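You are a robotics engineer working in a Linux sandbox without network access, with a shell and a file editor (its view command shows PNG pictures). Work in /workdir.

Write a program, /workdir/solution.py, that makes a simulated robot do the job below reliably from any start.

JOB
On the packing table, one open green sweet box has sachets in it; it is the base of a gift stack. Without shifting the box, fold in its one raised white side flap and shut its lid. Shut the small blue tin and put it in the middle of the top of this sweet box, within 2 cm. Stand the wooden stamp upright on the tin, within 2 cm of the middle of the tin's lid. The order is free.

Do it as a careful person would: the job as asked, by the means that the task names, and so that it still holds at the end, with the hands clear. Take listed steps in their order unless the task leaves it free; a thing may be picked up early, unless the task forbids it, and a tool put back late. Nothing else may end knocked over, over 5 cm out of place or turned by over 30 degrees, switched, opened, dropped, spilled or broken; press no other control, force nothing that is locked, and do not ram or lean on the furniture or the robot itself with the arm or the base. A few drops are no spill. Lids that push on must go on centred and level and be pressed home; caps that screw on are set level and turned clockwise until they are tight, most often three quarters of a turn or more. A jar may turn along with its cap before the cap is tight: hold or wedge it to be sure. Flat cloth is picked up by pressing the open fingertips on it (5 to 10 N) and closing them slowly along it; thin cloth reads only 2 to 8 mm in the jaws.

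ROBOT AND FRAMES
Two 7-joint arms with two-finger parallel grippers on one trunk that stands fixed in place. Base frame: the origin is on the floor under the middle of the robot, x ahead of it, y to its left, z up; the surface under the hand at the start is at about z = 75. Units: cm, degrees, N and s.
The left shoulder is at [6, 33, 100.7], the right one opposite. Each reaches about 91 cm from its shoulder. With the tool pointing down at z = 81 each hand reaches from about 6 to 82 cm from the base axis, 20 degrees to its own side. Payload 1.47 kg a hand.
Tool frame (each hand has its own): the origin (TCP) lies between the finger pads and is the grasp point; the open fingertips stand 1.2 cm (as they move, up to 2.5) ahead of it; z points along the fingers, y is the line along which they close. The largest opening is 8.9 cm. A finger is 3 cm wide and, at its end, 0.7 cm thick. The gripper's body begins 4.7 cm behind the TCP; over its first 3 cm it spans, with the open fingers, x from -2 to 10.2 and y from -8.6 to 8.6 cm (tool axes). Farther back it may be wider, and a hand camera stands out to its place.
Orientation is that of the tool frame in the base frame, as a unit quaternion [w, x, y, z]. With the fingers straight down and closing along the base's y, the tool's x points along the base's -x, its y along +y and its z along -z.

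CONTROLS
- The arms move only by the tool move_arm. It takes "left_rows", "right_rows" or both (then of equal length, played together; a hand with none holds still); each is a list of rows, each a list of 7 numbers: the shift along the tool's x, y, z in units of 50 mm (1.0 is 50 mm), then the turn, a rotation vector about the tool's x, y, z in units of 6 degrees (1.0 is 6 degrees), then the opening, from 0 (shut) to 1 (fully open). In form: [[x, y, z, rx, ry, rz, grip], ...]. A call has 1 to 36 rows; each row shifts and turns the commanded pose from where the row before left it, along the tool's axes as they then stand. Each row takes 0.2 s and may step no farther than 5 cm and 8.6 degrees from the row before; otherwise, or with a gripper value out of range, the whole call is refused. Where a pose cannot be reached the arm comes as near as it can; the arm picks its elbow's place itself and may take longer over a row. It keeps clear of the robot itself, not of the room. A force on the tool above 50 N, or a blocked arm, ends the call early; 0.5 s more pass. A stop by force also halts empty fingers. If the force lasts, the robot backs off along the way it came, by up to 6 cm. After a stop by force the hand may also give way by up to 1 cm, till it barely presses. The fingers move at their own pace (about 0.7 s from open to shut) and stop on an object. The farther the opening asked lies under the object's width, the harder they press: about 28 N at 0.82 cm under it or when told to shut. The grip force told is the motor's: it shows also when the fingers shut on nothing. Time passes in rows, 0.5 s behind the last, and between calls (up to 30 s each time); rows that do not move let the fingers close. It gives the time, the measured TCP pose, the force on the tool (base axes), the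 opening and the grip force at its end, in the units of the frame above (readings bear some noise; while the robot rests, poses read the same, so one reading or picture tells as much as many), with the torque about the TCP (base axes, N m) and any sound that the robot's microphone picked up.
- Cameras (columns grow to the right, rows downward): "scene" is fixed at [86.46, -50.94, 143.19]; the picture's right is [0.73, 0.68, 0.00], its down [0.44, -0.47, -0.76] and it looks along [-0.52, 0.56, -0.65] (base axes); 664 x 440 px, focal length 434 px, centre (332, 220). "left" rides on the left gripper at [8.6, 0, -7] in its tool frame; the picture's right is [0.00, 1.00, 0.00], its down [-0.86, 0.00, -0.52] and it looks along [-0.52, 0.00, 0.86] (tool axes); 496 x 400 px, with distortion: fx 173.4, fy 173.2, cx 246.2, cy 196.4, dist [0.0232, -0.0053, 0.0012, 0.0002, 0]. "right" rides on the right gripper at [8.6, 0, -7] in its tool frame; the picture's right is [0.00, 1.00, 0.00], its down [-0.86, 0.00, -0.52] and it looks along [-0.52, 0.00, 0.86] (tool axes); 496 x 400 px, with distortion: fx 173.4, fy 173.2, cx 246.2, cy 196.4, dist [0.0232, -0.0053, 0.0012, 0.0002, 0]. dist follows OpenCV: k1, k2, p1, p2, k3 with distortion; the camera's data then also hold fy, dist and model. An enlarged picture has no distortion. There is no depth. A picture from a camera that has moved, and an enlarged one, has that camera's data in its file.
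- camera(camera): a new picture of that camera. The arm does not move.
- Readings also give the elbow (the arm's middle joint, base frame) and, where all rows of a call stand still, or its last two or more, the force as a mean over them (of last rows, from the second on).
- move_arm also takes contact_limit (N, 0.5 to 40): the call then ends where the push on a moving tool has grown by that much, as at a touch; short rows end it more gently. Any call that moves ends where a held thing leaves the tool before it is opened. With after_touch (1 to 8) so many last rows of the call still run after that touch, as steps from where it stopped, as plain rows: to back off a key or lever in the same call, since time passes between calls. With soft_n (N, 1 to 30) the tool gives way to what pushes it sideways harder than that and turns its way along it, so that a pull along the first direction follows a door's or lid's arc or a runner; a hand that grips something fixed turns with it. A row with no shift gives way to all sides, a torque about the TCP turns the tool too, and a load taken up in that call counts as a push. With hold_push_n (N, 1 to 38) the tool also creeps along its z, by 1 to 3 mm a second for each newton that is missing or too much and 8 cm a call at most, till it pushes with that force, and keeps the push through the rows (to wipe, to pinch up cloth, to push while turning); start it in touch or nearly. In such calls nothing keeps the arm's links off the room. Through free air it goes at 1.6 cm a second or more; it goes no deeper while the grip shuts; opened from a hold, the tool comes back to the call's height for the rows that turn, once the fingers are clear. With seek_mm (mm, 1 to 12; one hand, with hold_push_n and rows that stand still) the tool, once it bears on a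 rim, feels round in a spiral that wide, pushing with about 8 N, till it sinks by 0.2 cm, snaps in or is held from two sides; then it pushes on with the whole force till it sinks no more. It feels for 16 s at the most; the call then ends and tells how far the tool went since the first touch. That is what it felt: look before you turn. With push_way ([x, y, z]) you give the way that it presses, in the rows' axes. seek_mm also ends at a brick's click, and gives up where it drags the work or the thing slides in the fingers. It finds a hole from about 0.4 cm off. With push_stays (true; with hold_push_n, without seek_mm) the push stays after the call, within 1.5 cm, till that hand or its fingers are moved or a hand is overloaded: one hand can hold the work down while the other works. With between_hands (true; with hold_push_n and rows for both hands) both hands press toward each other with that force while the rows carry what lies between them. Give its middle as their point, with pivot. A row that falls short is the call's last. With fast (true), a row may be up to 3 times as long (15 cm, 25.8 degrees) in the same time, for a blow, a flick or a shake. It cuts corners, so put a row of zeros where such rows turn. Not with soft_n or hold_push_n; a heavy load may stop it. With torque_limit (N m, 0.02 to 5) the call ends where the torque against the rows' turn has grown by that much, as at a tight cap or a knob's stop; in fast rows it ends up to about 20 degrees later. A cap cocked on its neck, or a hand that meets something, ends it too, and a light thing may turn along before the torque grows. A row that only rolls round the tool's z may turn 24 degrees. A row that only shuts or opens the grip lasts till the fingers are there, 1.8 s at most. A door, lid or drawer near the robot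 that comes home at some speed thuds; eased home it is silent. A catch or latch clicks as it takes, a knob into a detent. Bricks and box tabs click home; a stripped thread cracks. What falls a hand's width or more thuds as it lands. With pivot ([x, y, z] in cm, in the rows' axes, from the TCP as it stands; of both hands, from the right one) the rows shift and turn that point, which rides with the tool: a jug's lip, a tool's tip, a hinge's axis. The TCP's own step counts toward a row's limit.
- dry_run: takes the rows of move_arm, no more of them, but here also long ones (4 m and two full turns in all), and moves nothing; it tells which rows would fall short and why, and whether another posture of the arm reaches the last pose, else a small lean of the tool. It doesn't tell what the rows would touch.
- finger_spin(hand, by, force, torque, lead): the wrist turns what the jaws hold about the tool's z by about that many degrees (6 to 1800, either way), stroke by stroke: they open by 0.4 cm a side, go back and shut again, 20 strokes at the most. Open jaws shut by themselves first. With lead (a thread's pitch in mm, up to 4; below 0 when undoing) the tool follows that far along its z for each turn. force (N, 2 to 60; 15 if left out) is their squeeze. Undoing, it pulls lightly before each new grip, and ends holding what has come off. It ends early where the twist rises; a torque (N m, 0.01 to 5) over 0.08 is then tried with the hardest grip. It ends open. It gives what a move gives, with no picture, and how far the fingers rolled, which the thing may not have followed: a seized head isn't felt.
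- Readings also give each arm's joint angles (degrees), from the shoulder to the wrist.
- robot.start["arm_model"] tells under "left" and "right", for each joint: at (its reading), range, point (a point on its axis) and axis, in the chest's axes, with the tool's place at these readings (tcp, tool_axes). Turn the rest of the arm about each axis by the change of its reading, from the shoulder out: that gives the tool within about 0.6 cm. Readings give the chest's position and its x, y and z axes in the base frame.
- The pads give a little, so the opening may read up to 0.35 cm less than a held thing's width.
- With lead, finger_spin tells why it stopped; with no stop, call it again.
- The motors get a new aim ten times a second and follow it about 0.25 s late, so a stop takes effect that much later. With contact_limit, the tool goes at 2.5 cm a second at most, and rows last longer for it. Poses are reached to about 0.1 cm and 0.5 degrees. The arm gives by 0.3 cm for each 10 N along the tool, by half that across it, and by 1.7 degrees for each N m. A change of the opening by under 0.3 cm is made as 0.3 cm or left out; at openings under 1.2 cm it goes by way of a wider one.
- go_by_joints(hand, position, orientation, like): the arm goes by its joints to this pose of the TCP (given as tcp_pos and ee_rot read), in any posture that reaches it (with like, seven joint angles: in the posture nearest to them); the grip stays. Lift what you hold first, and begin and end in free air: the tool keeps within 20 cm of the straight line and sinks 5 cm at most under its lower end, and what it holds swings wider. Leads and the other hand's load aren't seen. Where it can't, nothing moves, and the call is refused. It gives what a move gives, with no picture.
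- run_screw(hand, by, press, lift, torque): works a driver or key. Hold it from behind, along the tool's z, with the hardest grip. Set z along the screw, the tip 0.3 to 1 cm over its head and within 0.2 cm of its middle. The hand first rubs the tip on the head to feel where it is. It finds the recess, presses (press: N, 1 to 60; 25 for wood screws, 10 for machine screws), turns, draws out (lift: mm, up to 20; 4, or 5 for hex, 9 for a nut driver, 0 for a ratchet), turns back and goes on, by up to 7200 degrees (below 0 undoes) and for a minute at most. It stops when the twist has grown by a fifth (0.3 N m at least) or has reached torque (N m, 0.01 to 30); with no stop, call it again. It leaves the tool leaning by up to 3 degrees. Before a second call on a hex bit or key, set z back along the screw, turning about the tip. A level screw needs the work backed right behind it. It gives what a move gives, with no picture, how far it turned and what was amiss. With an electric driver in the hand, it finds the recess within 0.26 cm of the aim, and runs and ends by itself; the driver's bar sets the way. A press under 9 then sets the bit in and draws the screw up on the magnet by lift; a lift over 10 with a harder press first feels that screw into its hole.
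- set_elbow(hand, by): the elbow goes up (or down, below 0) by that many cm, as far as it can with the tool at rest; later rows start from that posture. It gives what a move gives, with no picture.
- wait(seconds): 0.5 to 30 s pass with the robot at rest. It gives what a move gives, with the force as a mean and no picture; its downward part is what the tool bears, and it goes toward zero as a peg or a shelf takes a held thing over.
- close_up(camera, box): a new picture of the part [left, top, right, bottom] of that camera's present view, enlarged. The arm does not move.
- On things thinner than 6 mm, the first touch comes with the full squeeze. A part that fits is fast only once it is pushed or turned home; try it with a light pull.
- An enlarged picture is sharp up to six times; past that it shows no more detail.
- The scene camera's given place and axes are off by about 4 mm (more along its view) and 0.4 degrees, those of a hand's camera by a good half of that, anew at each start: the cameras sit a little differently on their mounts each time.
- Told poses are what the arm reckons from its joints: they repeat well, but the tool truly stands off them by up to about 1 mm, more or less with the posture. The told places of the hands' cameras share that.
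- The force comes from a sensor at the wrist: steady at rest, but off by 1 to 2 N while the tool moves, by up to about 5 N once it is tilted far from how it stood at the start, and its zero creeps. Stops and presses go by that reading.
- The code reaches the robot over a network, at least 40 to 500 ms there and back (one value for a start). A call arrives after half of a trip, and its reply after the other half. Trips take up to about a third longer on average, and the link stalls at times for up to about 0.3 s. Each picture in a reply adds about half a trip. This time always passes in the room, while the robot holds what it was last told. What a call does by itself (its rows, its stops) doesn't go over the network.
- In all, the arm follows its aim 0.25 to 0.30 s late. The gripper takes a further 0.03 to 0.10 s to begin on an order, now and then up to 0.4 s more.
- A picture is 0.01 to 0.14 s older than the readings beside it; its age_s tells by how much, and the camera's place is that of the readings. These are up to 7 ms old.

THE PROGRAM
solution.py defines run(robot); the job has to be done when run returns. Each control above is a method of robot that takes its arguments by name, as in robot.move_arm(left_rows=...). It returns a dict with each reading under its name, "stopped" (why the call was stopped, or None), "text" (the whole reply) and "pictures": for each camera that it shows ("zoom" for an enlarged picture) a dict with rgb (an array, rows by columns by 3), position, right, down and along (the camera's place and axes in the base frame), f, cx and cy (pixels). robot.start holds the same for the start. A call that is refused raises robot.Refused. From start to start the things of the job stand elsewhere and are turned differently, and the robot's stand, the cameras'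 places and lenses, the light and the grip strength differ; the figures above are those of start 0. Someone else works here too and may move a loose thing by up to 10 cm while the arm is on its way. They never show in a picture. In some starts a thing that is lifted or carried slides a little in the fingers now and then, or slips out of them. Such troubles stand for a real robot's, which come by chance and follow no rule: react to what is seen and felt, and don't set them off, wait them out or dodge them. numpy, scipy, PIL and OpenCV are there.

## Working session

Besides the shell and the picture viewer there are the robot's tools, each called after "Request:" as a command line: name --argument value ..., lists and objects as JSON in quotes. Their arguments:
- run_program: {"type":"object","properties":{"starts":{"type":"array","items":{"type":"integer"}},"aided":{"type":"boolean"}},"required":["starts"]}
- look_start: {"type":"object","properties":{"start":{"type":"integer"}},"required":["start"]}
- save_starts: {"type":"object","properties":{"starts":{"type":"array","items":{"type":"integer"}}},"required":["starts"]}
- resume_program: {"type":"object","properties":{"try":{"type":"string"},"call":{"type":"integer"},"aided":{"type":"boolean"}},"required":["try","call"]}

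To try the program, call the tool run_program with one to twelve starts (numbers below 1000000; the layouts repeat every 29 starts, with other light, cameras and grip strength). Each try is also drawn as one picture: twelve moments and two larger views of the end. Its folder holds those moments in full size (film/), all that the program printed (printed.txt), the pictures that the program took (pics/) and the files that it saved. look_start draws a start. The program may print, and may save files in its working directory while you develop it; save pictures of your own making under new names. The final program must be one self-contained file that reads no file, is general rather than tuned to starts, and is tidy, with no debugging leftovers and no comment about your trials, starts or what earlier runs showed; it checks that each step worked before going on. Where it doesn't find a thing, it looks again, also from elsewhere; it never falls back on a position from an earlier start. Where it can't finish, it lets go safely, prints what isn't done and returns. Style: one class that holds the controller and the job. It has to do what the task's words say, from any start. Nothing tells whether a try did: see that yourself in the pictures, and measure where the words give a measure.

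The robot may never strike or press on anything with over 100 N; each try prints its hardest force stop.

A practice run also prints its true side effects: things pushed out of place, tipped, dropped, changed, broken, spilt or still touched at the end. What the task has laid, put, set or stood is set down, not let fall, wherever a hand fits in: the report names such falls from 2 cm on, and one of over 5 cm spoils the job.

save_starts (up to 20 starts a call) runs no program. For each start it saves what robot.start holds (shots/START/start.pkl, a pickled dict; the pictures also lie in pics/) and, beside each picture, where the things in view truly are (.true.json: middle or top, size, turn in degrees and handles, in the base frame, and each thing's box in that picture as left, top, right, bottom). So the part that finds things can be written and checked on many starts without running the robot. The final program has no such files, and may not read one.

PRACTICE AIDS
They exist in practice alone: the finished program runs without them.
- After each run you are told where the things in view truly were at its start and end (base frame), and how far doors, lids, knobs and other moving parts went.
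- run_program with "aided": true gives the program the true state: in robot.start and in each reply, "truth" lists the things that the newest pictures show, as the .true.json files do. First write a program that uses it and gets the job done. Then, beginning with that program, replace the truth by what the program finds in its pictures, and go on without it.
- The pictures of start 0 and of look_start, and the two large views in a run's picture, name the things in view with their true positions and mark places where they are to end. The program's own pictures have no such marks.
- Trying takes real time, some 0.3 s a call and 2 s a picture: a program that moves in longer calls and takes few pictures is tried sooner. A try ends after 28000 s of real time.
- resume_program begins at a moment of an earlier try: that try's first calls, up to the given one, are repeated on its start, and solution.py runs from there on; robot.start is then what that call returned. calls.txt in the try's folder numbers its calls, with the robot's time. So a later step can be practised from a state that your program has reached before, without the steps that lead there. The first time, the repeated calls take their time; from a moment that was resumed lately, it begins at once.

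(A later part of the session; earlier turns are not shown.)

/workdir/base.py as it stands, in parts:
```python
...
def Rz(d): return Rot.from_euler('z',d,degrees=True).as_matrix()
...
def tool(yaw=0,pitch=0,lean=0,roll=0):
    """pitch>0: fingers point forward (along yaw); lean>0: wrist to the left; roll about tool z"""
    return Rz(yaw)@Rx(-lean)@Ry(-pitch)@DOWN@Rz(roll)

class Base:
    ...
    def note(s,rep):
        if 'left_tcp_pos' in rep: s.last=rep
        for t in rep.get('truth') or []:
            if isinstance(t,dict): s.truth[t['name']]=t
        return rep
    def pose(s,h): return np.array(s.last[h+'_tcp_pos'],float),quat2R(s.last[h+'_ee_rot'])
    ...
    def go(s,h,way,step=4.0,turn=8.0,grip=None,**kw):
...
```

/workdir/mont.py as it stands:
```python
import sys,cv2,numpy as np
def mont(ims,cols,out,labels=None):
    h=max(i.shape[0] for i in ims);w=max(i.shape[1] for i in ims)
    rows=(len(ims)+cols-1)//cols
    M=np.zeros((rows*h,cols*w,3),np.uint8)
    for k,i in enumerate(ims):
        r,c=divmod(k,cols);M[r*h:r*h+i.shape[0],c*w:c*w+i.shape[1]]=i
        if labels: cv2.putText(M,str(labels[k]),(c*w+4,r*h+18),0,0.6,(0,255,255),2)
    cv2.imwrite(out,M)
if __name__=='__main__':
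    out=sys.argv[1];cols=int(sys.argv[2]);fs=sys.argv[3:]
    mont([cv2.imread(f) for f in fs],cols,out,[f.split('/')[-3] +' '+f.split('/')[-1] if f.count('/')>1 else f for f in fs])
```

Request:
resume_program --try "runs/006_start0" --call 21 --aided true

```text
start 0: the program ran to its end; ended at 72 s after 21 calls; force stops 0; side effects: none; picture: runs/007_start0/film.png
truly, at the start (base frame, cm): right packed box right dust flap middle [53.6, 11.1, 82.2], turned to 29.9 degrees (shut 0.0, open 150.0); right packed box lid middle [54.4, 17.8, 86.5], turned to 66.0 degrees (shut 0.0, open 115.0); ink pad lid middle [46.8, -11.3, 79.3], turned to 49.9 degrees (shut 0.0, open 135.0); ink pad middle [48.2, -11.3, 75.7], turned 89.0 degrees; right packed box top top [54.4, 17.8, 86.6], turned -71.0 degrees; rubber stamp middle [71.9, -17.3, 78.9], turned -91.0 degrees; right packed box tuck flap middle [51.6, 16.9, 91.7], turned to 62.1 degrees (shut 10.0, open 80.0); right packed box left dust flap middle [49.7, 22.5, 81.5], turned to -0.0 degrees (shut 0.0, open 150.0); sweet sachet middle [51.6, 17.0, 77.8], turned 19.0 degrees; packed sweet box middle [51.4, 16.8, 78.3], turned -71.0 degrees; sweet sachet middle [51.6, 17.0, 77.2], turned 19.0 degrees; sweet sachet middle [51.6, 17.0, 76.6], turned 19.0 degrees; sweet sachet middle [51.6, 17.0, 76.1], turned 19.0 degrees
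truly, at the end (base frame, cm): right packed box right dust flap middle [53.8, 11.4, 81.5], turned to -0.0 degrees (shut 0.0, open 150.0); right packed box lid middle [51.7, 17.0, 81.6], turned to -0.0 degrees (shut 0.0, open 115.0); ink pad lid middle [46.8, -11.3, 79.3], turned to 49.9 degrees (shut 0.0, open 135.0); ink pad middle [48.2, -11.3, 75.7], turned 89.0 degrees; right packed box top top [51.7, 16.9, 81.7], turned -71.0 degrees; rubber stamp middle [71.9, -17.3, 78.9], turned -91.0 degrees; right packed box tuck flap middle [46.8, 15.3, 80.7], turned to 10.0 degrees (shut 10.0, open 80.0); right packed box left dust flap middle [50.0, 22.7, 81.5], turned to -0.0 degrees (shut 0.0, open 150.0); sweet sachet middle [51.9, 17.2, 77.8], turned 19.0 degrees; packed sweet box middle [51.7, 16.9, 78.3], turned -71.0 degrees; sweet sachet middle [51.9, 17.2, 77.2], turned 19.0 degrees; sweet sachet middle [51.9, 17.2, 76.6], turned 19.0 degrees; sweet sachet middle [51.9, 17.2, 76.1], turned 19.0 degrees; sweet sachet middle [62.9, 11.0, 75.3], turned 147.0 degrees; sweet sachet middle [68.2, 22.4, 75.8], turned -51.0 degrees; sweet sachet middle [70.0, 18.0, 76.1], turned -42.0 degrees
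truly, parts that move: right packed box right dust flap turns from 0 (shut) to 150 (open) degrees: 29.9 at the start, -0 to 29.9 on the way, -0 at the end; right packed box lid turns from 0 (shut) to 115 (open) degrees: 66 at the start, -0 to 66 on the way, -0 at the end; ink pad lid turns from 0 (shut) to 135 (open) degrees: 49.9 at the start, 49.9 to 49.9 on the way, 49.9 at the end; right packed box tuck flap turns from 10 (shut) to 80 (open) degrees: 62.1 at the start, 3.7 to 62.1 on the way, 10 at the end; right packed box left dust flap turns from 0 (shut) to 150 (open) degrees: -0 at the start, -0 to -0 on the way, -0 at the end
0.1, 0.0, 0.0] w 0.0  
       lid=18.6 | tuck flap=6.0 | box=[51.6, 16.9, 78.3],-71.0,0
go l t 45.5 aim [51.93 21.02 86.56] err [0.02 0.01 0.02] 0.1 F [-0.3, -0.1, -0.2] w 0.0  
       lid=18.6 | tuck flap=6.5 | box=[51.6, 16.9, 78.3],-71.0,0
        FR [-0.7, 0.2, 2.0]
go l t 47.0 aim [51.77 20.97 86.25] err [-0.07 -0.03 -0.02] 0.2 F [-0.3, -0.1, 0.0] w 0.0  
       lid=18.6 | tuck flap=6.6 | box=[51.6, 16.9, 78.3],-71.0,0
        FR [-0.6, 0.2, 1.7]
go l t 48.4 aim [51.64 20.92 85.92] err [ 0.   -0.05 -0.04] 0.2 F [-0.2, -0.1, 0.0] w 0.0  
       lid=18.6 | tuck flap=6.9 | box=[51.6, 16.9, 78.3],-71.0,0
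        FR [-0.9, 0.0, 1.8]
go l t 49.7 aim [51.53 20.88 85.59] err [ 0.07 -0.06  0.04] 0.1 F [0.4, -0.4, 0.7] w 0.0  
       lid=18.5 | tuck flap=7.0 | box=[51.6, 16.9, 78.2],-71.0,0
        FR [-0.9, 0.3, 1.8]
go l t 50.8 aim [51.48 20.87 85.43] err [ 0.08 -0.03  0.14] 0.2 F [0.4, -1.5, 2.8] w 0.0  
       lid=17.9 | tuck flap=6.6 | box=[51.6, 16.9, 78.2],-71.0,0
        FR [-0.9, 0.3, 1.4]
go l t 51.8 aim [51.44 20.85 85.26] err [ 0.07 -0.    0.14] 0.4 F [0.7, -0.7, 3.5] w 0.0  
       lid=16.3 | tuck flap=5.4 | box=[51.6, 16.9, 78.2],-71.0,0
        FR [-1.1, 0.2, 1.2]
go l t 52.7 aim [51.4  20.84 85.09] err [0.07 0.02 0.18] 0.4 F [0.8, -0.6, 3.5] w 0.0  
       lid=14.3 | tuck flap=4.2 | box=[51.6, 16.9, 78.2],-71.0,0
        FR [-1.4, 0.1, 1.4]
go l t 53.8 aim [51.37 20.83 84.91] err [0.08 0.02 0.05] 0.2 F [0.4, 0.5, 2.0] w 0.0  
       lid=9.1 | tuck flap=3.7 | box=[51.6, 16.9, 78.2],-71.0,0
        FR [-1.6, -0.2, 1.5]
go l t 54.8 aim [51.34 20.82 84.74] err [ 0.07 -0.    0.07] 0.1 F [0.5, 0.8, 1.7] w 0.0  
       lid=6.3 | tuck flap=5.3 | box=[51.6, 16.9, 78.3],-71.0,0
        FR [-1.6, -0.3, 1.7]
go l t 55.7 aim [51.32 20.82 84.57] err [0.07 0.   0.15] 0.1 F [-0.9, 0.2, 4.1] w 0.0  
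       lid=6.1 | tuck flap=5.4 | box=[51.6, 16.9, 78.2],-71.0,0
        FR [-1.0, 0.0, 1.5]
go l t 56.7 aim [51.31 20.81 84.39] err [0.11 0.02 0.24] 0.3 F [-0.7, -0.8, 6.1] w 0.0  
       lid=5.4 | tuck flap=5.7 | box=[51.7, 16.9, 78.2],-71.0,0
        FR [-1.0, -0.1, 1.1]
go r t 59.7 aim [39.81  8.52 89.45] err [ 0.04  0.01 -0.1 ] 0.1 F [-0.2, 0.2, 0.2] w 0.0  ['heard: thud, thud']
       lid=-0.0 | tuck flap=10.0 | box=[51.7, 16.9, 78.3],-71.0,0
go l t 61.2 aim [43.82 14.25 94.43] err [-0.03  0.1  -0.14] 0.4 F [0.5, 1.0, -0.7] w 0.0  
       lid=-0.0 | tuck flap=10.0 | box=[51.7, 16.9, 78.3],-71.0,0
       lid=-0.0 | tuck flap=10.0 | box=[51.7, 16.9, 78.3],-71.0,0
```

```bash
cd /workdir; head -8 runs/007_start0/printed.txt | cut -c1-250;  python3 mont.py v/a.png 2 $(ls runs/007_start0/pics/*zoom*.png | tail -4)
```

```text
       lid=20.5 | tuck flap=7.4 | box=[51.5, 16.9, 78.3],-71.0,0
go r t 39.3 aim [45.26 14.58 83.45] err [-0.03  0.06  0.44] 0.1 F [-1.4, -0.1, 1.2] w 0.0 stopped in row 11 (right hand): F changed by as mu 
       lid=18.8 | tuck flap=4.2 | box=[51.5, 16.9, 78.3],-71.0,0
go r t 40.1 aim [45.23 14.64 83.79] err [0.   0.01 0.08] 0.2 F [-1.0, 0.0, 1.8] w 0.0  
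       lid=18.8 | tuck flap=4.2 | box=[51.5, 16.9, 78.3],-71.0,0
go l t 42.5 aim [52.26 21.13 87.65] err [ 0.    0.03 -0.01] 0.2 F [-0.1, 0.0, 0.0] w 0.0  
       lid=18.6 | tuck flap=6.0 | box=[51.6, 16.9, 78.3],-71.0,0
go l t 45.5 aim [51.93 21.02 86.56] err [0.02 0.01 0.02] 0.1 F [-0.3, -0.1, -0.2] w 0.0  
```

View /workdir/v/a.png

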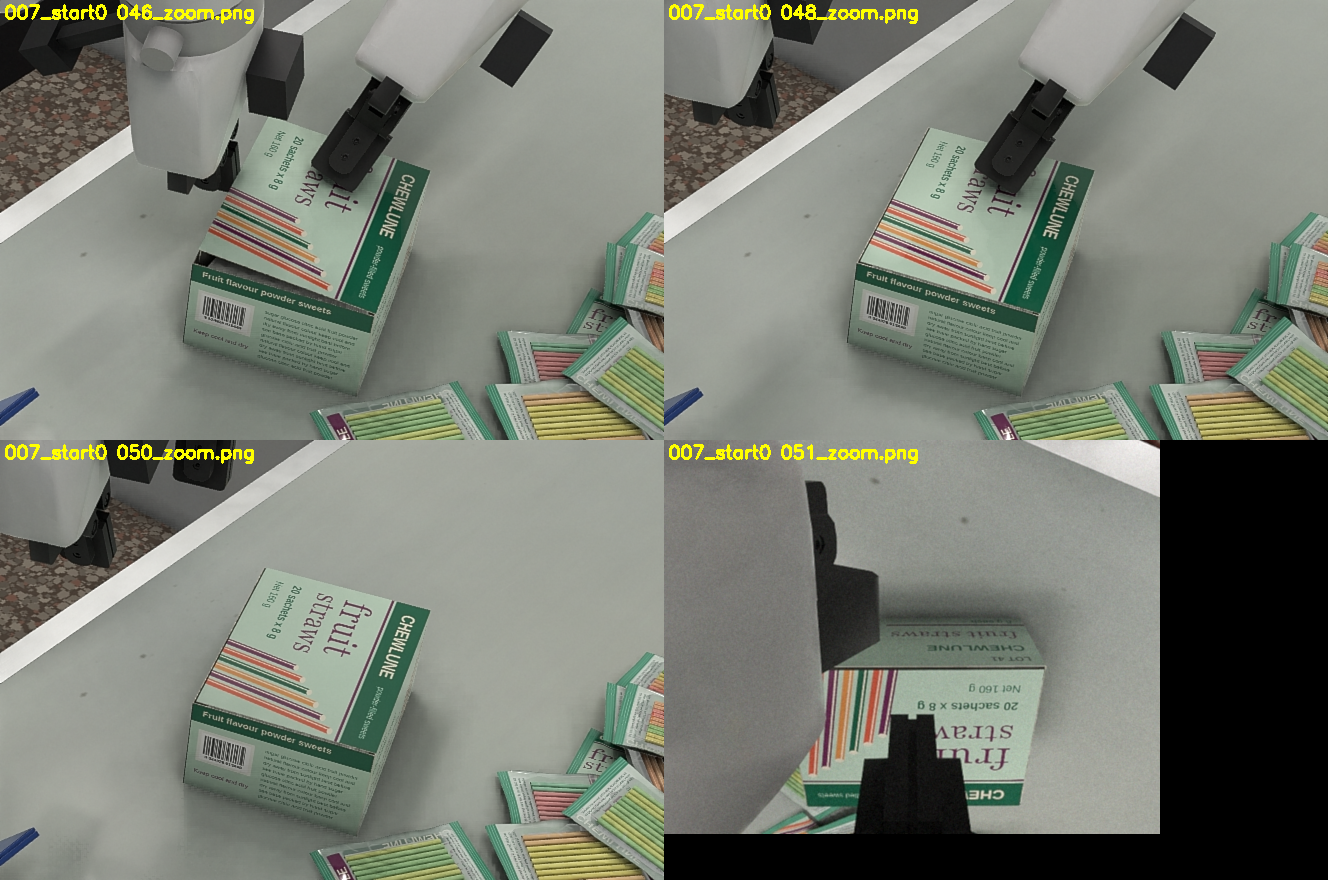

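```bash
cd /workdir
cat > kin.py <<'E'
import pickle,numpy as np
from scipy.spatial.transform import Rotation as Rot
from scipy.optimize import least_squares
from base import tool
st=pickle.load(open('shots/0/start.pkl','rb'))
AM=st['arm_model']; CH=np.array(st['chest position'])
def fk(h,q,pts=False):
    m=AM[h]; R=np.eye(3); t=np.zeros(3); P=[]
    for a,p,q0,qi in zip(m['axis'],m['point'],m['at'],q):
        a=np.array(a);a/=np.linalg.norm(a);p=np.array(p)
        P.append(R@p+t+CH)
        Ri=Rot.from_rotvec(a*np.radians(qi-q0)).as_matrix()
        t=t+R@(p-Ri@p); R=R@Ri
    out=R@np.array(m['tcp'])+t+CH, R@np.array(m['tool_axes']).T
    return (*out,P) if pts else out
def ik(h,p,R,q0=None):
    m=AM[h]; q0=np.array(m['at'] if q0 is None else q0,float); lo,hi=np.array(m['range']).T
    def f(q):
        a,b=fk(h,q); return np.r_[a-p,np.degrees(Rot.from_matrix(R.T@b).as_rotvec())*0.3,(q-q0)*0.002]
    r=least_squares(f,np.clip(q0,lo+1,hi-1),bounds=(lo,hi),max_nfev=60)
    return r.x,np.linalg.norm(r.fun[:6])
if __name__=='__main__':
    for xy in [(71.9,-17.3),(79.8,-25),(83.3,8.7),(87.6,-6),(88.1,-9),(91.8,-24.4),(86.4,-8.7),(94,-24)]:
        for h in ('right','left'):
            sh=np.array([6,-33 if h=='right' else 33]); d=np.array(xy)-sh; yaw=np.degrees(np.arctan2(d[1],d[0]))
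            o=[]
            for pitch in range(0,81,10):
                R=tool(yaw,pitch); q,e=ik(h,np.array([*xy,81.5])-1.2*R[:,2],R); o.append(f'{pitch}:{e:.1f}/{q[3]:.0f}')
            print(xy,h,round(np.linalg.norm(d),1),round(yaw),' '.join(o))
E
python3 kin.py
```

```text
(71.9, -17.3) right 67.7 13 0:0.0/65 10:0.0/84 20:0.0/97 30:0.0/107 40:0.0/113 50:0.0/117 60:0.0/119 70:0.0/117 80:0.0/112
(71.9, -17.3) left 82.9 -37 0:6.3/23 10:3.8/23 20:1.3/23 30:0.0/48 40:0.0/65 50:0.0/72 60:0.0/74 70:0.0/73 80:0.0/67
(79.8, -25) right 74.2 6 0:1.2/23 10:0.0/54 20:0.0/75 30:0.0/88 40:0.0/96 50:0.0/100 60:0.0/102 70:0.0/101 80:0.0/96
(79.8, -25) left 93.9 -38 0:13.5/23 10:11.3/23 20:9.2/23 30:7.3/23 40:5.7/23 50:4.5/23 60:4.0/23 70:4.2/23 80:4.9/23
(83.3, 8.7) right 87.8 28 0:9.4/23 10:7.0/23 20:4.7/23 30:2.5/23 40:0.5/23 50:0.0/45 60:0.0/50 70:0.0/46 80:0.0/28
(83.3, 8.7) left 81.0 -17 0:5.1/23 10:2.6/23 20:0.1/24 30:0.0/60 40:0.0/73 50:0.0/79 60:0.0/81 70:0.0/80 80:0.0/74
(87.6, -6) right 86.0 18 0:8.2/23 10:5.7/23 20:3.4/23 30:1.1/23 40:0.0/45 50:0.0/58 60:0.0/61 70:0.0/59 80:0.0/50
(87.6, -6) left 90.4 -26 0:11.1/23 10:8.8/23 20:6.6/23 30:4.5/23 40:2.7/23 50:1.3/23 60:0.6/23 70:1.0/23 80:1.7/23
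(88.1, -9) right 85.5 16 0:7.9/23 10:5.5/23 20:3.1/23 30:0.8/23 40:0.0/49 50:0.0/60 60:0.0/63 70:0.0/61 80:0.0/53
(88.1, -9) left 92.2 -27 0:12.3/23 10:10.1/23 20:7.9/23 30:6.0/23 40:4.3/23 50:3.0/23 60:2.4/23 70:2.6/23 80:3.3/23
(91.8, -24.4) right 86.2 6 0:8.3/23 10:5.9/23 20:3.6/23 30:1.3/23 40:0.0/43 50:0.0/57 60:0.0/59 70:0.0/57 80:0.0/48
(91.8, -24.4) left 103.2 -34 0:20.6/23 10:18.7/23 20:17.0/23 30:15.6/23 40:14.4/23 50:13.6/23 60:13.2/23 70:13.2/23 80:13.7/23
(86.4, -8.7) right 84.0 17 0:6.9/23 10:4.5/23 20:2.1/23 30:0.0/36 40:0.0/59 50:0.0/68 60:0.0/70 70:0.0/68 80:0.0/61
(86.4, -8.7) left 90.6 -27 0:11.2/23 10:8.9/23 20:6.7/23 30:4.6/23 40:2.8/23 50:1.4/23 60:0.7/23 70:1.1/23 80:1.8/23
(94, -24) right 88.5 6 0:9.8/23 10:7.4/23 20:5.1/23 30:3.0/23 40:1.0/23 50:0.0/38 60:0.0/45 70:0.0/40 80:0.1/24
(94, -24) left 104.8 -33 0:21.9/23 10:20.1/23 20:18.5/23 30:17.1/23 40:15.9/23 50:15.2/23 60:14.8/23 70:14.8/23 80:15.2/23
```

```bash
cd /workdir; cat >> base.py <<'E'
    def zoom(s,cam,centre,radius,pic=None):
        """enlarged picture round a point"""
        if cam=='scene': P=s.r.start['pictures']['scene']; pos=P['position']; A=np.array([P['right'],P['down'],P['along']])
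        else:
            P=s.r.start['pictures'][cam]; p,R=s.pose(cam); pos=p+R@[8.6,0,-7]; A=np.array([[0,1,0],[-.855,0,-.518],[-.518,0,.855]])@R.T
        q=A@(np.array(centre)-pos); h,w=P['rgb'].shape[:2]
        u,v=P['cx']+P['f']*q[0]/q[2],P['cy']+P['f']*q[1]/q[2]; r=P['f']*radius/q[2]; ru=r*w/h
        box=[int(max(0,u-ru)),int(max(0,v-r)),int(min(w,u+ru)),int(min(h,v+r))]
        return s.note(s.r.close_up(camera=cam,box=box))['pictures']['zoom']
E
cat > e6.py <<'E'
def run(robot):
    s=Base(robot)
    st=np.array(s.truth['rubber stamp']['centre']); t=np.array(s.truth['ink pad']['centre'])
    b=np.array(s.truth['packed sweet box']['centre'])
    s.zoom('right',s.pose('right')[0]+[0,0,-1],5)
    R=tool(0,50)
    s.go('right',[(st+[-9,0,14],R),(st+[-7,0,4.5],R)]); s.zoom('right',st,5)
    s.zoom('scene',s.pose('right')[0]+[-8,0,5],16)
    s.go('right',[(st+[-9,0,16],R)])
    R=tool(-90,45); s.go('right',[(st+[0,7,14],R),(st+[0,7,5],R)]); s.zoom('right',st,5)
    s.zoom('scene',s.pose('right')[0]+[0,8,5],16)
    s.go('right',[(st+[0,7,18],R),(t+[0,8,20],tool(-90,30)),(t+[0,8,10],tool(-90,30))]); s.zoom('right',t+[0,0,2],6)
    s.go('right',[(t+[0,0,20],tool(-90,0))]); s.zoom('right',t+[0,0,2],7)
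    s.go('right',[(t+[-5,-10,25],tool(-90,0))])
    R=tool(19,20); s.go('left',[(b+Rz(19)@[-5,0,24],R)]); s.zoom('left',b+[0,0,5],11)
    R=tool(19,0); s.go('left',[(b+Rz(19)@[1,0,20],R)]); s.zoom('left',b+[0,0,5],11)
E
cat base.py e6.py > solution.py
```

```text
(no output)
```

Request:
run_program --starts '[0]' --aided true

```text
start 0: the program crashed; ended at 9 s after 10 calls; force stops 0; side effects: none; picture: runs/008_start0/film.png
truly, at the start (base frame, cm): right packed box right dust flap middle [53.6, 11.1, 82.2], turned to 29.9 degrees (shut 0.0, open 150.0); right packed box lid middle [54.4, 17.8, 86.5], turned to 66.0 degrees (shut 0.0, open 115.0); ink pad lid middle [46.8, -11.3, 79.3], turned to 49.9 degrees (shut 0.0, open 135.0); ink pad middle [48.2, -11.3, 75.7], turned 89.0 degrees; right packed box top top [54.4, 17.8, 86.6], turned -71.0 degrees; rubber stamp middle [71.9, -17.3, 78.9], turned -91.0 degrees; right packed box tuck flap middle [51.6, 16.9, 91.7], turned to 62.1 degrees (shut 10.0, open 80.0); right packed box left dust flap middle [49.7, 22.5, 81.5], turned to -0.0 degrees (shut 0.0, open 150.0); sweet sachet middle [51.6, 17.0, 77.8], turned 19.0 degrees; packed sweet box middle [51.4, 16.8, 78.3], turned -71.0 degrees; sweet sachet middle [51.6, 17.0, 77.2], turned 19.0 degrees; sweet sachet middle [51.6, 17.0, 76.6], turned 19.0 degrees; sweet sachet middle [51.6, 17.0, 76.1], turned 19.0 degrees
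truly, at the end (base frame, cm): right packed box right dust flap middle [53.6, 11.1, 82.2], turned to 29.9 degrees (shut 0.0, open 150.0); right packed box lid middle [54.4, 17.8, 86.5], turned to 66.0 degrees (shut 0.0, open 115.0); ink pad lid middle [46.8, -11.3, 79.3], turned to 49.9 degrees (shut 0.0, open 135.0); ink pad middle [48.2, -11.3, 75.7], turned 89.0 degrees; right packed box top top [54.4, 17.8, 86.6], turned -71.0 degrees; rubber stamp middle [71.9, -17.3, 78.9], turned -91.0 degrees; sweet sachet middle [83.5, 6.0, 75.3], turned 92.0 degrees; right packed box tuck flap middle [51.6, 16.9, 91.7], turned to 62.1 degrees (shut 10.0, open 80.0); sweet sachet middle [62.9, 11.0, 75.3], turned 147.0 degrees; sweet sachet middle [86.2, 7.0, 75.9], turned -129.0 degrees; sweet sachet middle [77.8, 13.0, 75.9], turned -43.0 degrees; sweet sachet middle [72.6, 13.7, 75.3], turned -37.0 degrees; sweet sachet middle [70.0, 18.0, 76.1], turned -42.0 degrees; sweet sachet middle [83.9, 16.6, 75.3], turned -74.0 degrees; right packed box left dust flap middle [49.7, 22.5, 81.5], turned to -0.0 degrees (shut 0.0, open 150.0); sweet sachet middle [85.1, 17.2, 76.1], turned -99.0 degrees
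truly, parts that move: right packed box right dust flap turns from 0 (shut) to 150 (open) degrees: 29.9 at the start, 29.9 to 29.9 on the way, 29.9 at the end; right packed box lid turns from 0 (shut) to 115 (open) degrees: 66 at the start, 66 to 66 on the way, 66 at the end; ink pad lid turns from 0 (shut) to 135 (open) degrees: 49.9 at the start, 49.9 to 49.9 on the way, 49.9 at the end; right packed box tuck flap turns from 10 (shut) to 80 (open) degrees: 62.1 at the start, 62.1 to 62.1 on the way, 62.1 at the end; right packed box left dust flap turns from 0 (shut) to 150 (open) degrees: -0 at the start, -0 to -0 on the way, -0 at the end
go r t 3.2 aim [ 64.9 -17.3  83.4] err [ 0.   -0.02  0.01] 0.1 F [0.0, 0.6, 0.9] w 8.88  
go r t 4.6 aim [ 62.9 -17.3  94.9] err [-0.01 -0.01 -0.12] 0.3 F [-0.5, 0.6, 0.2] w 8.88  
go r t 7.4 aim [ 71.9 -10.3  83.9] err [-1.47 -1.08  9.26] 14.2 F [0.2, -0.4, 0.2] w 8.88  ['right hand out of reach, approached as far as the arm can: row 11 (row 11: the arm is stretched; short by 0.9 cm and 7.0 degrees)']
go r t 8.4 aim [48.2 -3.3 85.7] err [22.25 -8.1   7.5 ] 21.0 F [0.1, -0.1, 0.1] w 8.88  ['right hand out of reach, approached as far as the arm can: row 1 (row 1: the arm is stretched; short by 2.1 cm and 7.0 degrees)']
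Traceback (most recent call last):
  File "solution.py", line 79, in run
    s.go('right',[(st+[0,7,18],R),(t+[0,8,20],tool(-90,30)),(t+[0,8,10],tool(-90,30))]); s.zoom('right',t+[0,0,2],6)
                                                                                         ~~~~~~^^^^^^^^^^^^^^^^^^^^^
  File "solution.py", line 67, in zoom
    return s.note(s.r.close_up(camera=cam,box=box))['pictures']['zoom']
                  ~~~~~~~~~~~~^^^^^^^^^^^^^^^^^^^^
Refused: -43 is not a number from 0 to 496
```

```bash
cd /workdir; cat > e6.py <<'E'
def run(robot):
    s=Base(robot)
    st=np.array(s.truth['rubber stamp']['centre']); t=np.array(s.truth['ink pad']['centre'])
    b=np.array(s.truth['packed sweet box']['centre'])
    s.zoom('right',s.pose('right')[0]+[0,0,-1],5)
    R=tool(0,50)
    s.go('right',[(st+[-9,0,14],R),(st+[-5,0,4.5],R)]); s.zoom('right',st,5)
    s.zoom('scene',s.pose('right')[0]+[-8,0,5],16)
    s.go('right',[(st+[-9,0,16],R)])
    s.go('right',[(t+[0,8,20],tool(-90,30)),(t+[0,8,10],tool(-90,30))]); s.zoom('right',t+[0,0,2],6)
    s.zoom('scene',s.pose('right')[0]+[0,5,8],16)
    s.go('right',[(t+[0,0,20],tool(-90,0))]); s.zoom('right',t+[0,0,2],7)
    s.go('right',[(t+[-5,-10,25],tool(-90,0))])
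    R=tool(19,20); s.go('left',[(b+Rz(19)@[-5,0,24],R)]); s.zoom('left',b+[0,0,5],11)
    R=tool(19,0); s.go('left',[(b+Rz(19)@[1,0,20],R)]); s.zoom('left',b+[0,0,5],11)
E
cat base.py e6.py > solution.py
```

```text
(no output)
```

Request:
run_program --starts '[0]'

```text
start 0: the program crashed; ended at 0 s after 0 calls; force stops 0; side effects: none; picture: runs/009_start0/film.png
truly, at the start (base frame, cm): right packed box right dust flap middle [53.6, 11.1, 82.2], turned to 29.9 degrees (shut 0.0, open 150.0); right packed box lid middle [54.4, 17.8, 86.5], turned to 66.0 degrees (shut 0.0, open 115.0); ink pad lid middle [46.8, -11.3, 79.3], turned to 49.9 degrees (shut 0.0, open 135.0); ink pad middle [48.2, -11.3, 75.7], turned 89.0 degrees; right packed box top top [54.4, 17.8, 86.6], turned -71.0 degrees; rubber stamp middle [71.9, -17.3, 78.9], turned -91.0 degrees; right packed box tuck flap middle [51.6, 16.9, 91.7], turned to 62.1 degrees (shut 10.0, open 80.0); right packed box left dust flap middle [49.7, 22.5, 81.5], turned to -0.0 degrees (shut 0.0, open 150.0); sweet sachet middle [51.6, 17.0, 77.8], turned 19.0 degrees; packed sweet box middle [51.4, 16.8, 78.3], turned -71.0 degrees; sweet sachet middle [51.6, 17.0, 77.2], turned 19.0 degrees; sweet sachet middle [51.6, 17.0, 76.6], turned 19.0 degrees; sweet sachet middle [51.6, 17.0, 76.1], turned 19.0 degrees
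truly, at the end (base frame, cm): right packed box right dust flap middle [53.6, 11.1, 82.2], turned to 29.9 degrees (shut 0.0, open 150.0); right packed box lid middle [54.4, 17.8, 86.5], turned to 66.0 degrees (shut 0.0, open 115.0); ink pad lid middle [46.8, -11.3, 79.3], turned to 49.9 degrees (shut 0.0, open 135.0); ink pad middle [48.2, -11.3, 75.7], turned 89.0 degrees; right packed box top top [54.4, 17.8, 86.6], turned -71.0 degrees; rubber stamp middle [71.9, -17.3, 78.9], turned -91.0 degrees; right packed box tuck flap middle [51.6, 16.9, 91.7], turned to 62.1 degrees (shut 10.0, open 80.0); right packed box left dust flap middle [49.7, 22.5, 81.5], turned to -0.0 degrees (shut 0.0, open 150.0); sweet sachet middle [51.6, 17.0, 77.8], turned 19.0 degrees; packed sweet box middle [51.4, 16.8, 78.3], turned -71.0 degrees; sweet sachet middle [51.6, 17.0, 77.2], turned 19.0 degrees; sweet sachet middle [51.6, 17.0, 76.6], turned 19.0 degrees; sweet sachet middle [51.6, 17.0, 76.1], turned 19.0 degrees
truly, parts that move: right packed box right dust flap turns from 0 (shut) to 150 (open) degrees: 29.9 at the start, 29.9 to 29.9 on the way, 29.9 at the end; right packed box lid turns from 0 (shut) to 115 (open) degrees: 66 at the start, 66 to 66 on the way, 66 at the end; ink pad lid turns from 0 (shut) to 135 (open) degrees: 49.9 at the start, 49.9 to 49.9 on the way, 49.9 at the end; right packed box tuck flap turns from 10 (shut) to 80 (open) degrees: 62.1 at the start, 62.1 to 62.1 on the way, 62.1 at the end; right packed box left dust flap turns from 0 (shut) to 150 (open) degrees: -0 at the start, -0 to -0 on the way, -0 at the end
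Traceback (most recent call last):
  File "solution.py", line 70, in run
    st=np.array(s.truth['rubber stamp']['centre']); t=np.array(s.truth['ink pad']['centre'])
                ~~~~~~~^^^^^^^^^^^^^^^^
KeyError: 'rubber stamp'
```

Request:
run_program --starts '[0]' --aided true

```text
start 0: the program ran to its end; ended at 16 s after 15 calls; force stops 0; side effects: none; picture: runs/010_start0/film.png
truly, at the start (base frame, cm): right packed box right dust flap middle [53.6, 11.1, 82.2], turned to 29.9 degrees (shut 0.0, open 150.0); right packed box lid middle [54.4, 17.8, 86.5], turned to 66.0 degrees (shut 0.0, open 115.0); ink pad lid middle [46.8, -11.3, 79.3], turned to 49.9 degrees (shut 0.0, open 135.0); ink pad middle [48.2, -11.3, 75.7], turned 89.0 degrees; right packed box top top [54.4, 17.8, 86.6], turned -71.0 degrees; rubber stamp middle [71.9, -17.3, 78.9], turned -91.0 degrees; right packed box tuck flap middle [51.6, 16.9, 91.7], turned to 62.1 degrees (shut 10.0, open 80.0); right packed box left dust flap middle [49.7, 22.5, 81.5], turned to -0.0 degrees (shut 0.0, open 150.0); sweet sachet middle [51.6, 17.0, 77.8], turned 19.0 degrees; packed sweet box middle [51.4, 16.8, 78.3], turned -71.0 degrees; sweet sachet middle [51.6, 17.0, 77.2], turned 19.0 degrees; sweet sachet middle [51.6, 17.0, 76.6], turned 19.0 degrees; sweet sachet middle [51.6, 17.0, 76.1], turned 19.0 degrees
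truly, at the end (base frame, cm): right packed box right dust flap middle [53.6, 11.1, 82.2], turned to 29.9 degrees (shut 0.0, open 150.0); right packed box lid middle [54.4, 17.8, 86.5], turned to 66.0 degrees (shut 0.0, open 115.0); ink pad lid middle [46.8, -11.3, 79.3], turned to 49.9 degrees (shut 0.0, open 135.0); ink pad middle [48.2, -11.3, 75.7], turned 89.0 degrees; right packed box top top [54.4, 17.8, 86.6], turned -71.0 degrees; rubber stamp middle [71.9, -17.3, 78.9], turned -91.0 degrees; right packed box tuck flap middle [51.6, 16.9, 91.7], turned to 62.1 degrees (shut 10.0, open 80.0); right packed box left dust flap middle [49.7, 22.5, 81.5], turned to -0.0 degrees (shut 0.0, open 150.0); sweet sachet middle [51.6, 17.0, 77.8], turned 19.0 degrees; packed sweet box middle [51.4, 16.8, 78.3], turned -71.0 degrees; sweet sachet middle [51.6, 17.0, 77.2], turned 19.0 degrees; sweet sachet middle [51.6, 17.0, 76.6], turned 19.0 degrees; sweet sachet middle [51.6, 17.0, 76.1], turned 19.0 degrees; sweet sachet middle [51.6, 18.0, 75.5], turned 19.0 degrees; sweet sachet middle [62.9, 11.0, 75.3], turned 147.0 degrees; sweet sachet middle [68.2, 22.4, 75.8], turned -51.0 degrees
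truly, parts that move: right packed box right dust flap turns from 0 (shut) to 150 (open) degrees: 29.9 at the start, 29.9 to 29.9 on the way, 29.9 at the end; right packed box lid turns from 0 (shut) to 115 (open) degrees: 66 at the start, 66 to 66 on the way, 66 at the end; ink pad lid turns from 0 (shut) to 135 (open) degrees: 49.9 at the start, 49.9 to 49.9 on the way, 49.9 at the end; right packed box tuck flap turns from 10 (shut) to 80 (open) degrees: 62.1 at the start, 62.1 to 62.1 on the way, 62.1 at the end; right packed box left dust flap turns from 0 (shut) to 150 (open) degrees: -0 at the start, -0 to -0 on the way, -0 at the end; check scale tare button slides from 0 (shut) to 2 (open) mm: -0 at the start, -0 to -0 on the way, -0 at the end
go r t 3.2 aim [ 66.9 -17.3  83.4] err [ 0.   -0.04 -0.01] 0.1 F [0.0, 0.5, 0.8] w 8.88  
go r t 4.9 aim [ 62.9 -17.3  94.9] err [ 0.02  0.   -0.01] 0.2 F [-0.2, 0.7, 1.0] w 8.88  
go r t 8.5 aim [48.2 -3.3 85.7] err [ 0.02 -0.03  0.03] 0.2 F [0.0, -0.1, 0.4] w 8.88  
go r t 10.9 aim [ 48.2 -11.3  95.7] err [-0.03  0.14 -0.05] 0.0 F [-0.1, 0.1, 0.1] w 8.88  
go r t 12.6 aim [ 43.2 -21.3 100.7] err [ 0.04  0.06 -0.02] 0.1 F [0.2, 0.1, 0.1] w 8.88  
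go l t 14.3 aim [ 46.67  15.17 102.3 ] err [-0.03 -0.01 -0.06] 0.2 F [-0.1, 0.2, 0.0] w 8.88  
go l t 15.6 aim [52.35 17.13 98.3 ] err [0.01 0.06 0.01] 0.3 F [0.5, -0.2, -0.1] w 8.88
```

```bash
cd /workdir; d=$(ls -d runs/*|tail -1); echo $d; ls $d/pics; python3 mont.py v/a.png 3 $d/pics/*zoom*.png
```

```text
runs/010_start0
000_left.json
000_left.png
000_right.json
000_right.png
000_scene.json
000_scene.png
001_zoom.json
001_zoom.png
003_zoom.json
003_zoom.png
004_zoom.json
004_zoom.png
008_zoom.json
008_zoom.png
009_zoom.json
009_zoom.png
011_zoom.json
011_zoom.png
015_zoom.json
015_zoom.png
017_zoom.json
017_zoom.png
```

View /workdir/v/a.png

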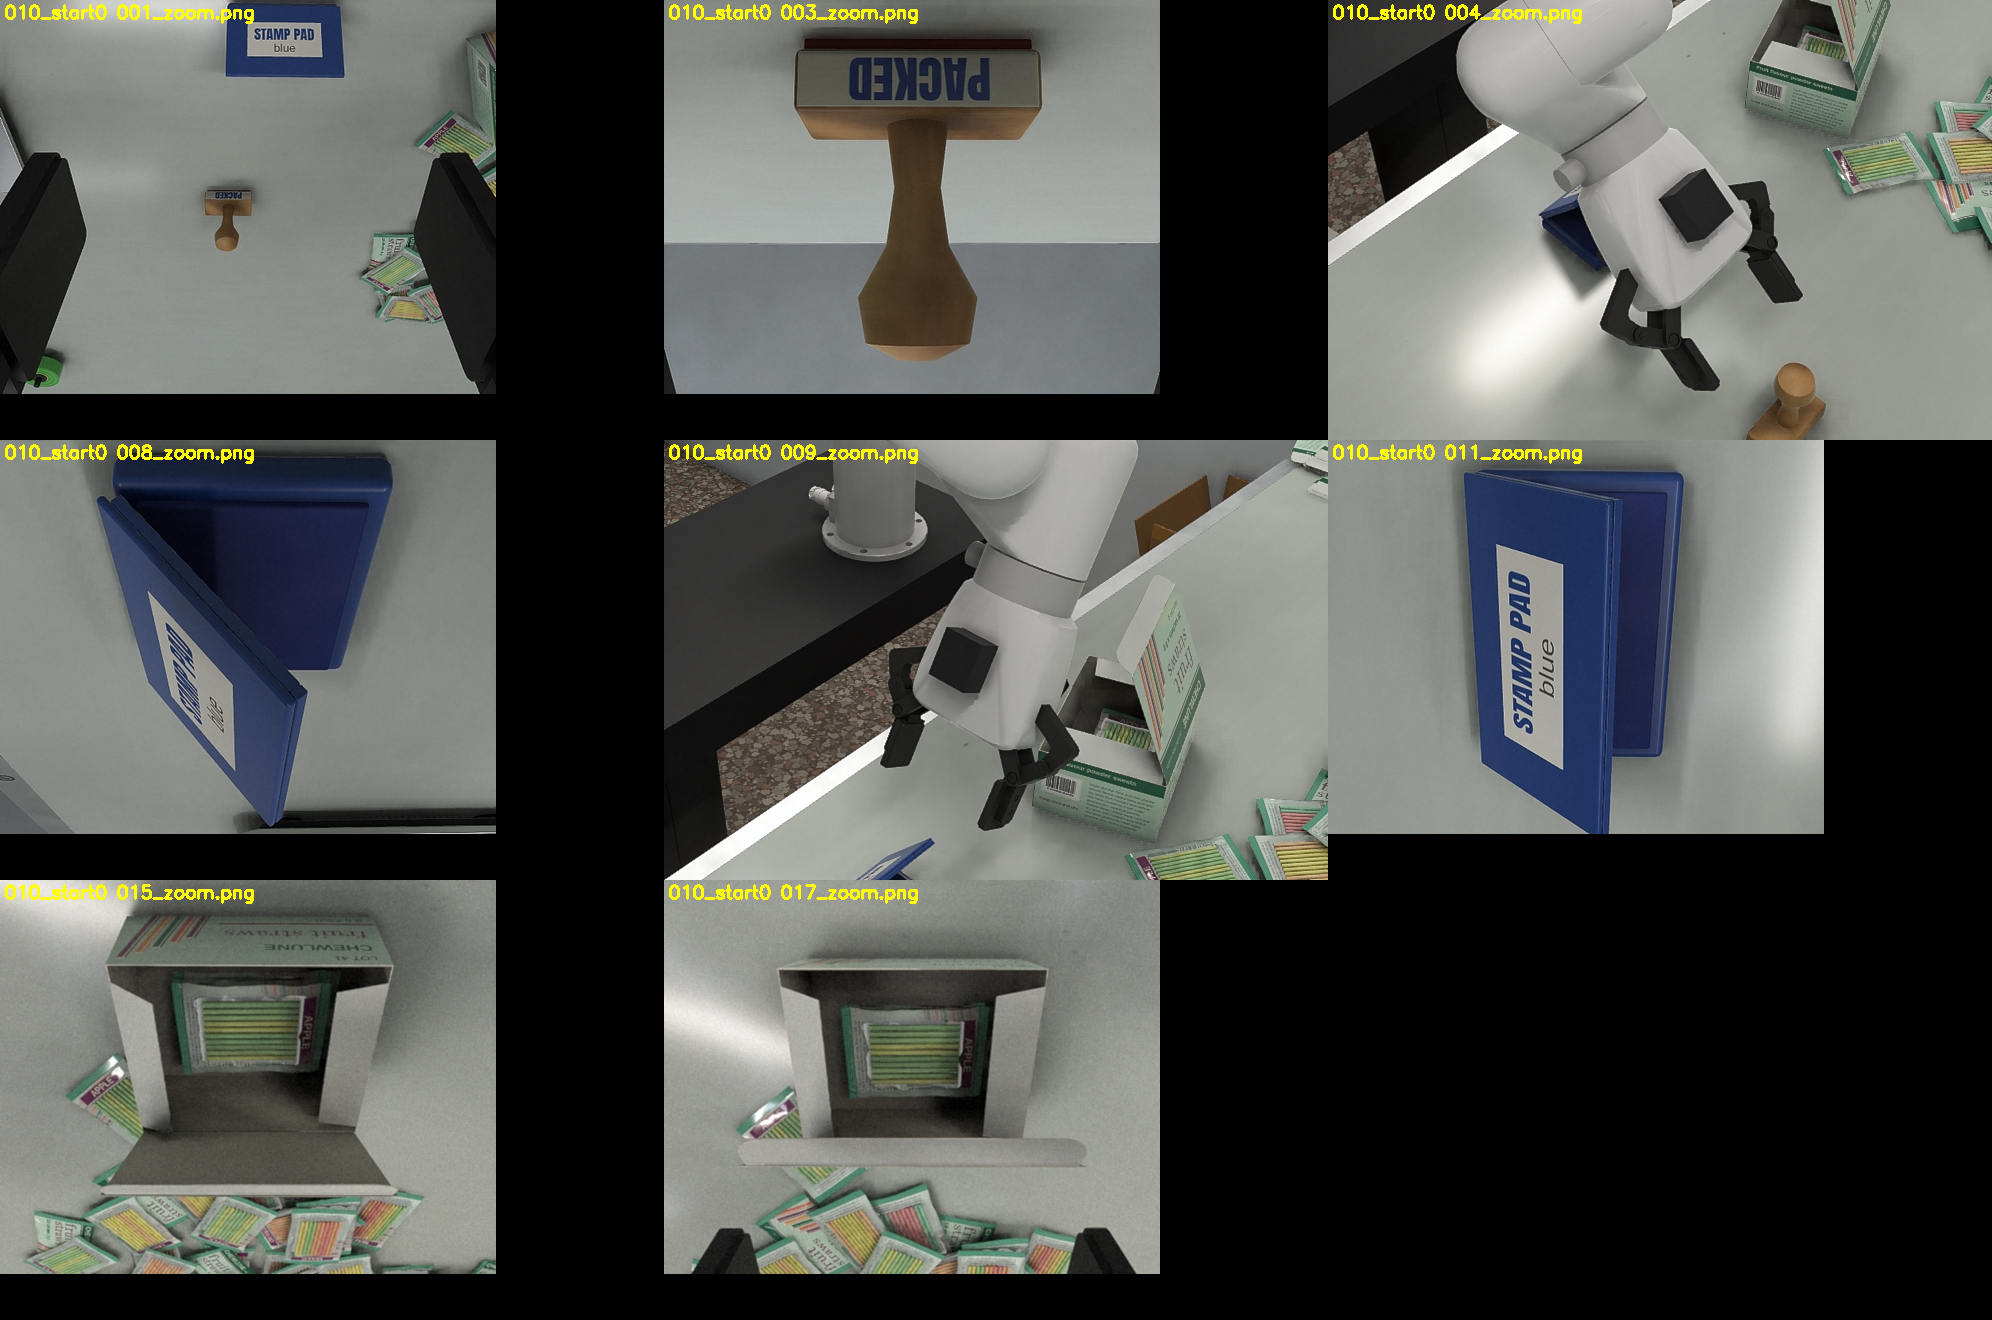

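```bash
cd /workdir; cat > cam.py <<'E'
import json,cv2,numpy as np
def load(path):
    P=json.load(open(path.replace('.png','.json')))
    for k in ('position','right','down','along'): P[k]=np.array(P[k],float)
    P['rgb']=cv2.imread(path)[:,:,::-1].copy(); return P
def ray(P,u,v): return P['along']+P['right']*(u-P['cx'])/P['f']+P['down']*(v-P['cy'])/P['f']
def hit(P,u,v,n,d):
    r=ray(P,u,v); n=np.array(n,float); return P['position']+r*(d-n@P['position'])/(n@r)
def proj(P,X):
    d=np.array(X,float)-P['position']; z=d@P['along']
    return np.stack([P['cx']+P['f']*(d@P['right'])/z,P['cy']+P['f']*(d@P['down'])/z],-1)
E
python3 - <<'E'
from cam import *
from base import Rz
np.set_printoptions(precision=2,suppress=True)
d='runs/010_start0/pics/'
P=load(d+'003_zoom.png'); print({k:v for k,v in P.items() if k!='rgb'})
im=P['rgb'].astype(int); m=(im[...,0]-im[...,2]>20)
for v in list(range(120,364,8)):
    xs=np.nonzero(m[v])[0]
    if len(xs): 
        a=hit(P,xs[0]-.5,v,[1,0,0],71.9); b=hit(P,xs[-1]+.5,v,[1,0,0],71.9); print(v,round(a[2]-75,2),round((b[1]-a[1])/2,2),round((a[1]+b[1])/2,2),end=' | ')
print()
for u,v in [(141,39),(367,39),(133,52),(376,52),(130,105),(378,105)]: print(u,v,hit(P,u,v,[1,0,0],70.4)-[0,-17.3,75])
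for u,v in [(150,139),(357,139)]: print(hit(P,u,v,[1,0,0],73.4)-[0,-17.3,75])
P=load(d+'015_zoom.png'); B=Rz(18.7); c=np.array([51.4,16.8,75])
f=lambda X:B.T@(X-c)
for n,(u,v) in dict(fr=(106,85),fl=(393,86),br=(145,251),bl=(356,251),Lf0=(385,106),Lf1=(336,115),Lb1=(319,243),Lb0=(357,247)).items(): print(n,f(hit(P,u,v,[0,0,1],81.5)))
for n,(u,v) in dict(r0=(109,105),r1=(153,124),r2=(170,251)).items(): print(n,f(hit(P,u,v,[0,0,1],81.5+(n!='r0')*1.3)))
for n,(u,v) in dict(br=(128,35),bl=(375,36)).items(): print(n,f(hit(P,u,v,[0,0,1],75)))
P=load(d+'017_zoom.png')
for n,(u,v) in dict(fr=(115,89),fl=(384,89),Lf0=(381,108),Lf1=(334,116)).items(): print(n,f(hit(P,u,v,[0,0,1],81.5)))
E
cat runs/010_start0/pics/001_zoom.json
```

```text
{'position': array([ 55.98, -17.27,  81.36]), 'right': array([0., 1., 0.]), 'down': array([ 0.15, -0.  ,  0.99]), 'along': array([ 0.99, -0.  , -0.15]), 'f': 633.8, 'cx': 248.6, 'cy': 198.6, 'age_s': 0.04}
120 1.86 3.0 -17.17 | 128 2.07 2.87 -17.19 | 136 2.29 2.71 -17.19 | 144 2.5 0.72 -17.19 | 152 2.71 0.69 -17.19 | 160 2.92 0.67 -17.19 | 168 3.13 0.64 -17.19 | 176 3.34 0.6 -17.18 | 184 3.55 0.6 -17.18 | 192 3.75 0.6 -17.18 | 200 3.96 0.62 -17.18 | 208 4.16 0.65 -17.18 | 216 4.37 0.67 -17.18 | 224 4.57 0.69 -17.18 | 232 4.77 0.72 -17.18 | 240 4.98 0.75 -17.2 | 248 5.18 0.8 -17.2 | 256 5.38 0.91 -17.19 | 264 5.58 1.03 -17.2 | 272 5.78 1.14 -17.19 | 280 5.97 1.23 -17.19 | 288 6.17 1.36 -17.19 | 296 6.37 1.45 -17.19 | 304 6.56 1.44 -17.17 | 312 6.76 1.4 -17.19 | 320 6.95 1.37 -17.19 | 328 7.15 1.34 -17.19 | 336 7.34 1.3 -17.18 | 344 7.53 1.22 -17.19 | 352 7.73 0.83 -17.18 | 360 7.92 0.4 -17.19 | 
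141 39 [70.4  -2.57  0.28]
367 39 [70.4   2.84  0.29]
133 52 [70.4  -2.75  0.61]
376 52 [70.4   3.05  0.62]
130 105 [70.4  -2.78  1.92]
378 105 [70.4   3.06  1.93]
[73.4  -2.78  1.99]
[73.4   3.06  2.  ]
fr [-5.13 -7.25  6.5 ]
fl [-5.21  7.02  6.5 ]
br [ 5.56 -7.07  6.5 ]
bl [5.42 7.13 6.5 ]
Lf0 [-4.23  6.85  6.5 ]
Lf1 [-3.74  4.41  6.5 ]
Lb1 [4.76 4.56 6.5 ]
Lb0 [5.07 7.14 6.5 ]
r0 [-4.15 -7.32  6.5 ]
r1 [-3.83 -4.94  7.8 ]
r2 [ 4.42 -5.11  7.8 ]
br [-5.18 -7.21  0.  ]
bl [-5.25  7.19  0.  ]
fr [-5.23 -7.11  6.5 ]
fl [-5.32  7.02  6.5 ]
Lf0 [-4.39  7.02  6.5 ]
Lf1 [-3.98  4.54  6.5 ]
{"position": [27.71, -14.64, 117.27], "right": [-0.0017, 1.0, 0.0003], "down": [0.8556, 0.0013, 0.5176], "along": [0.5176, 0.0011, -0.8556], "f": 448.1, "cx": 248.5, "cy": 73.5, "age_s": 0.029}
```

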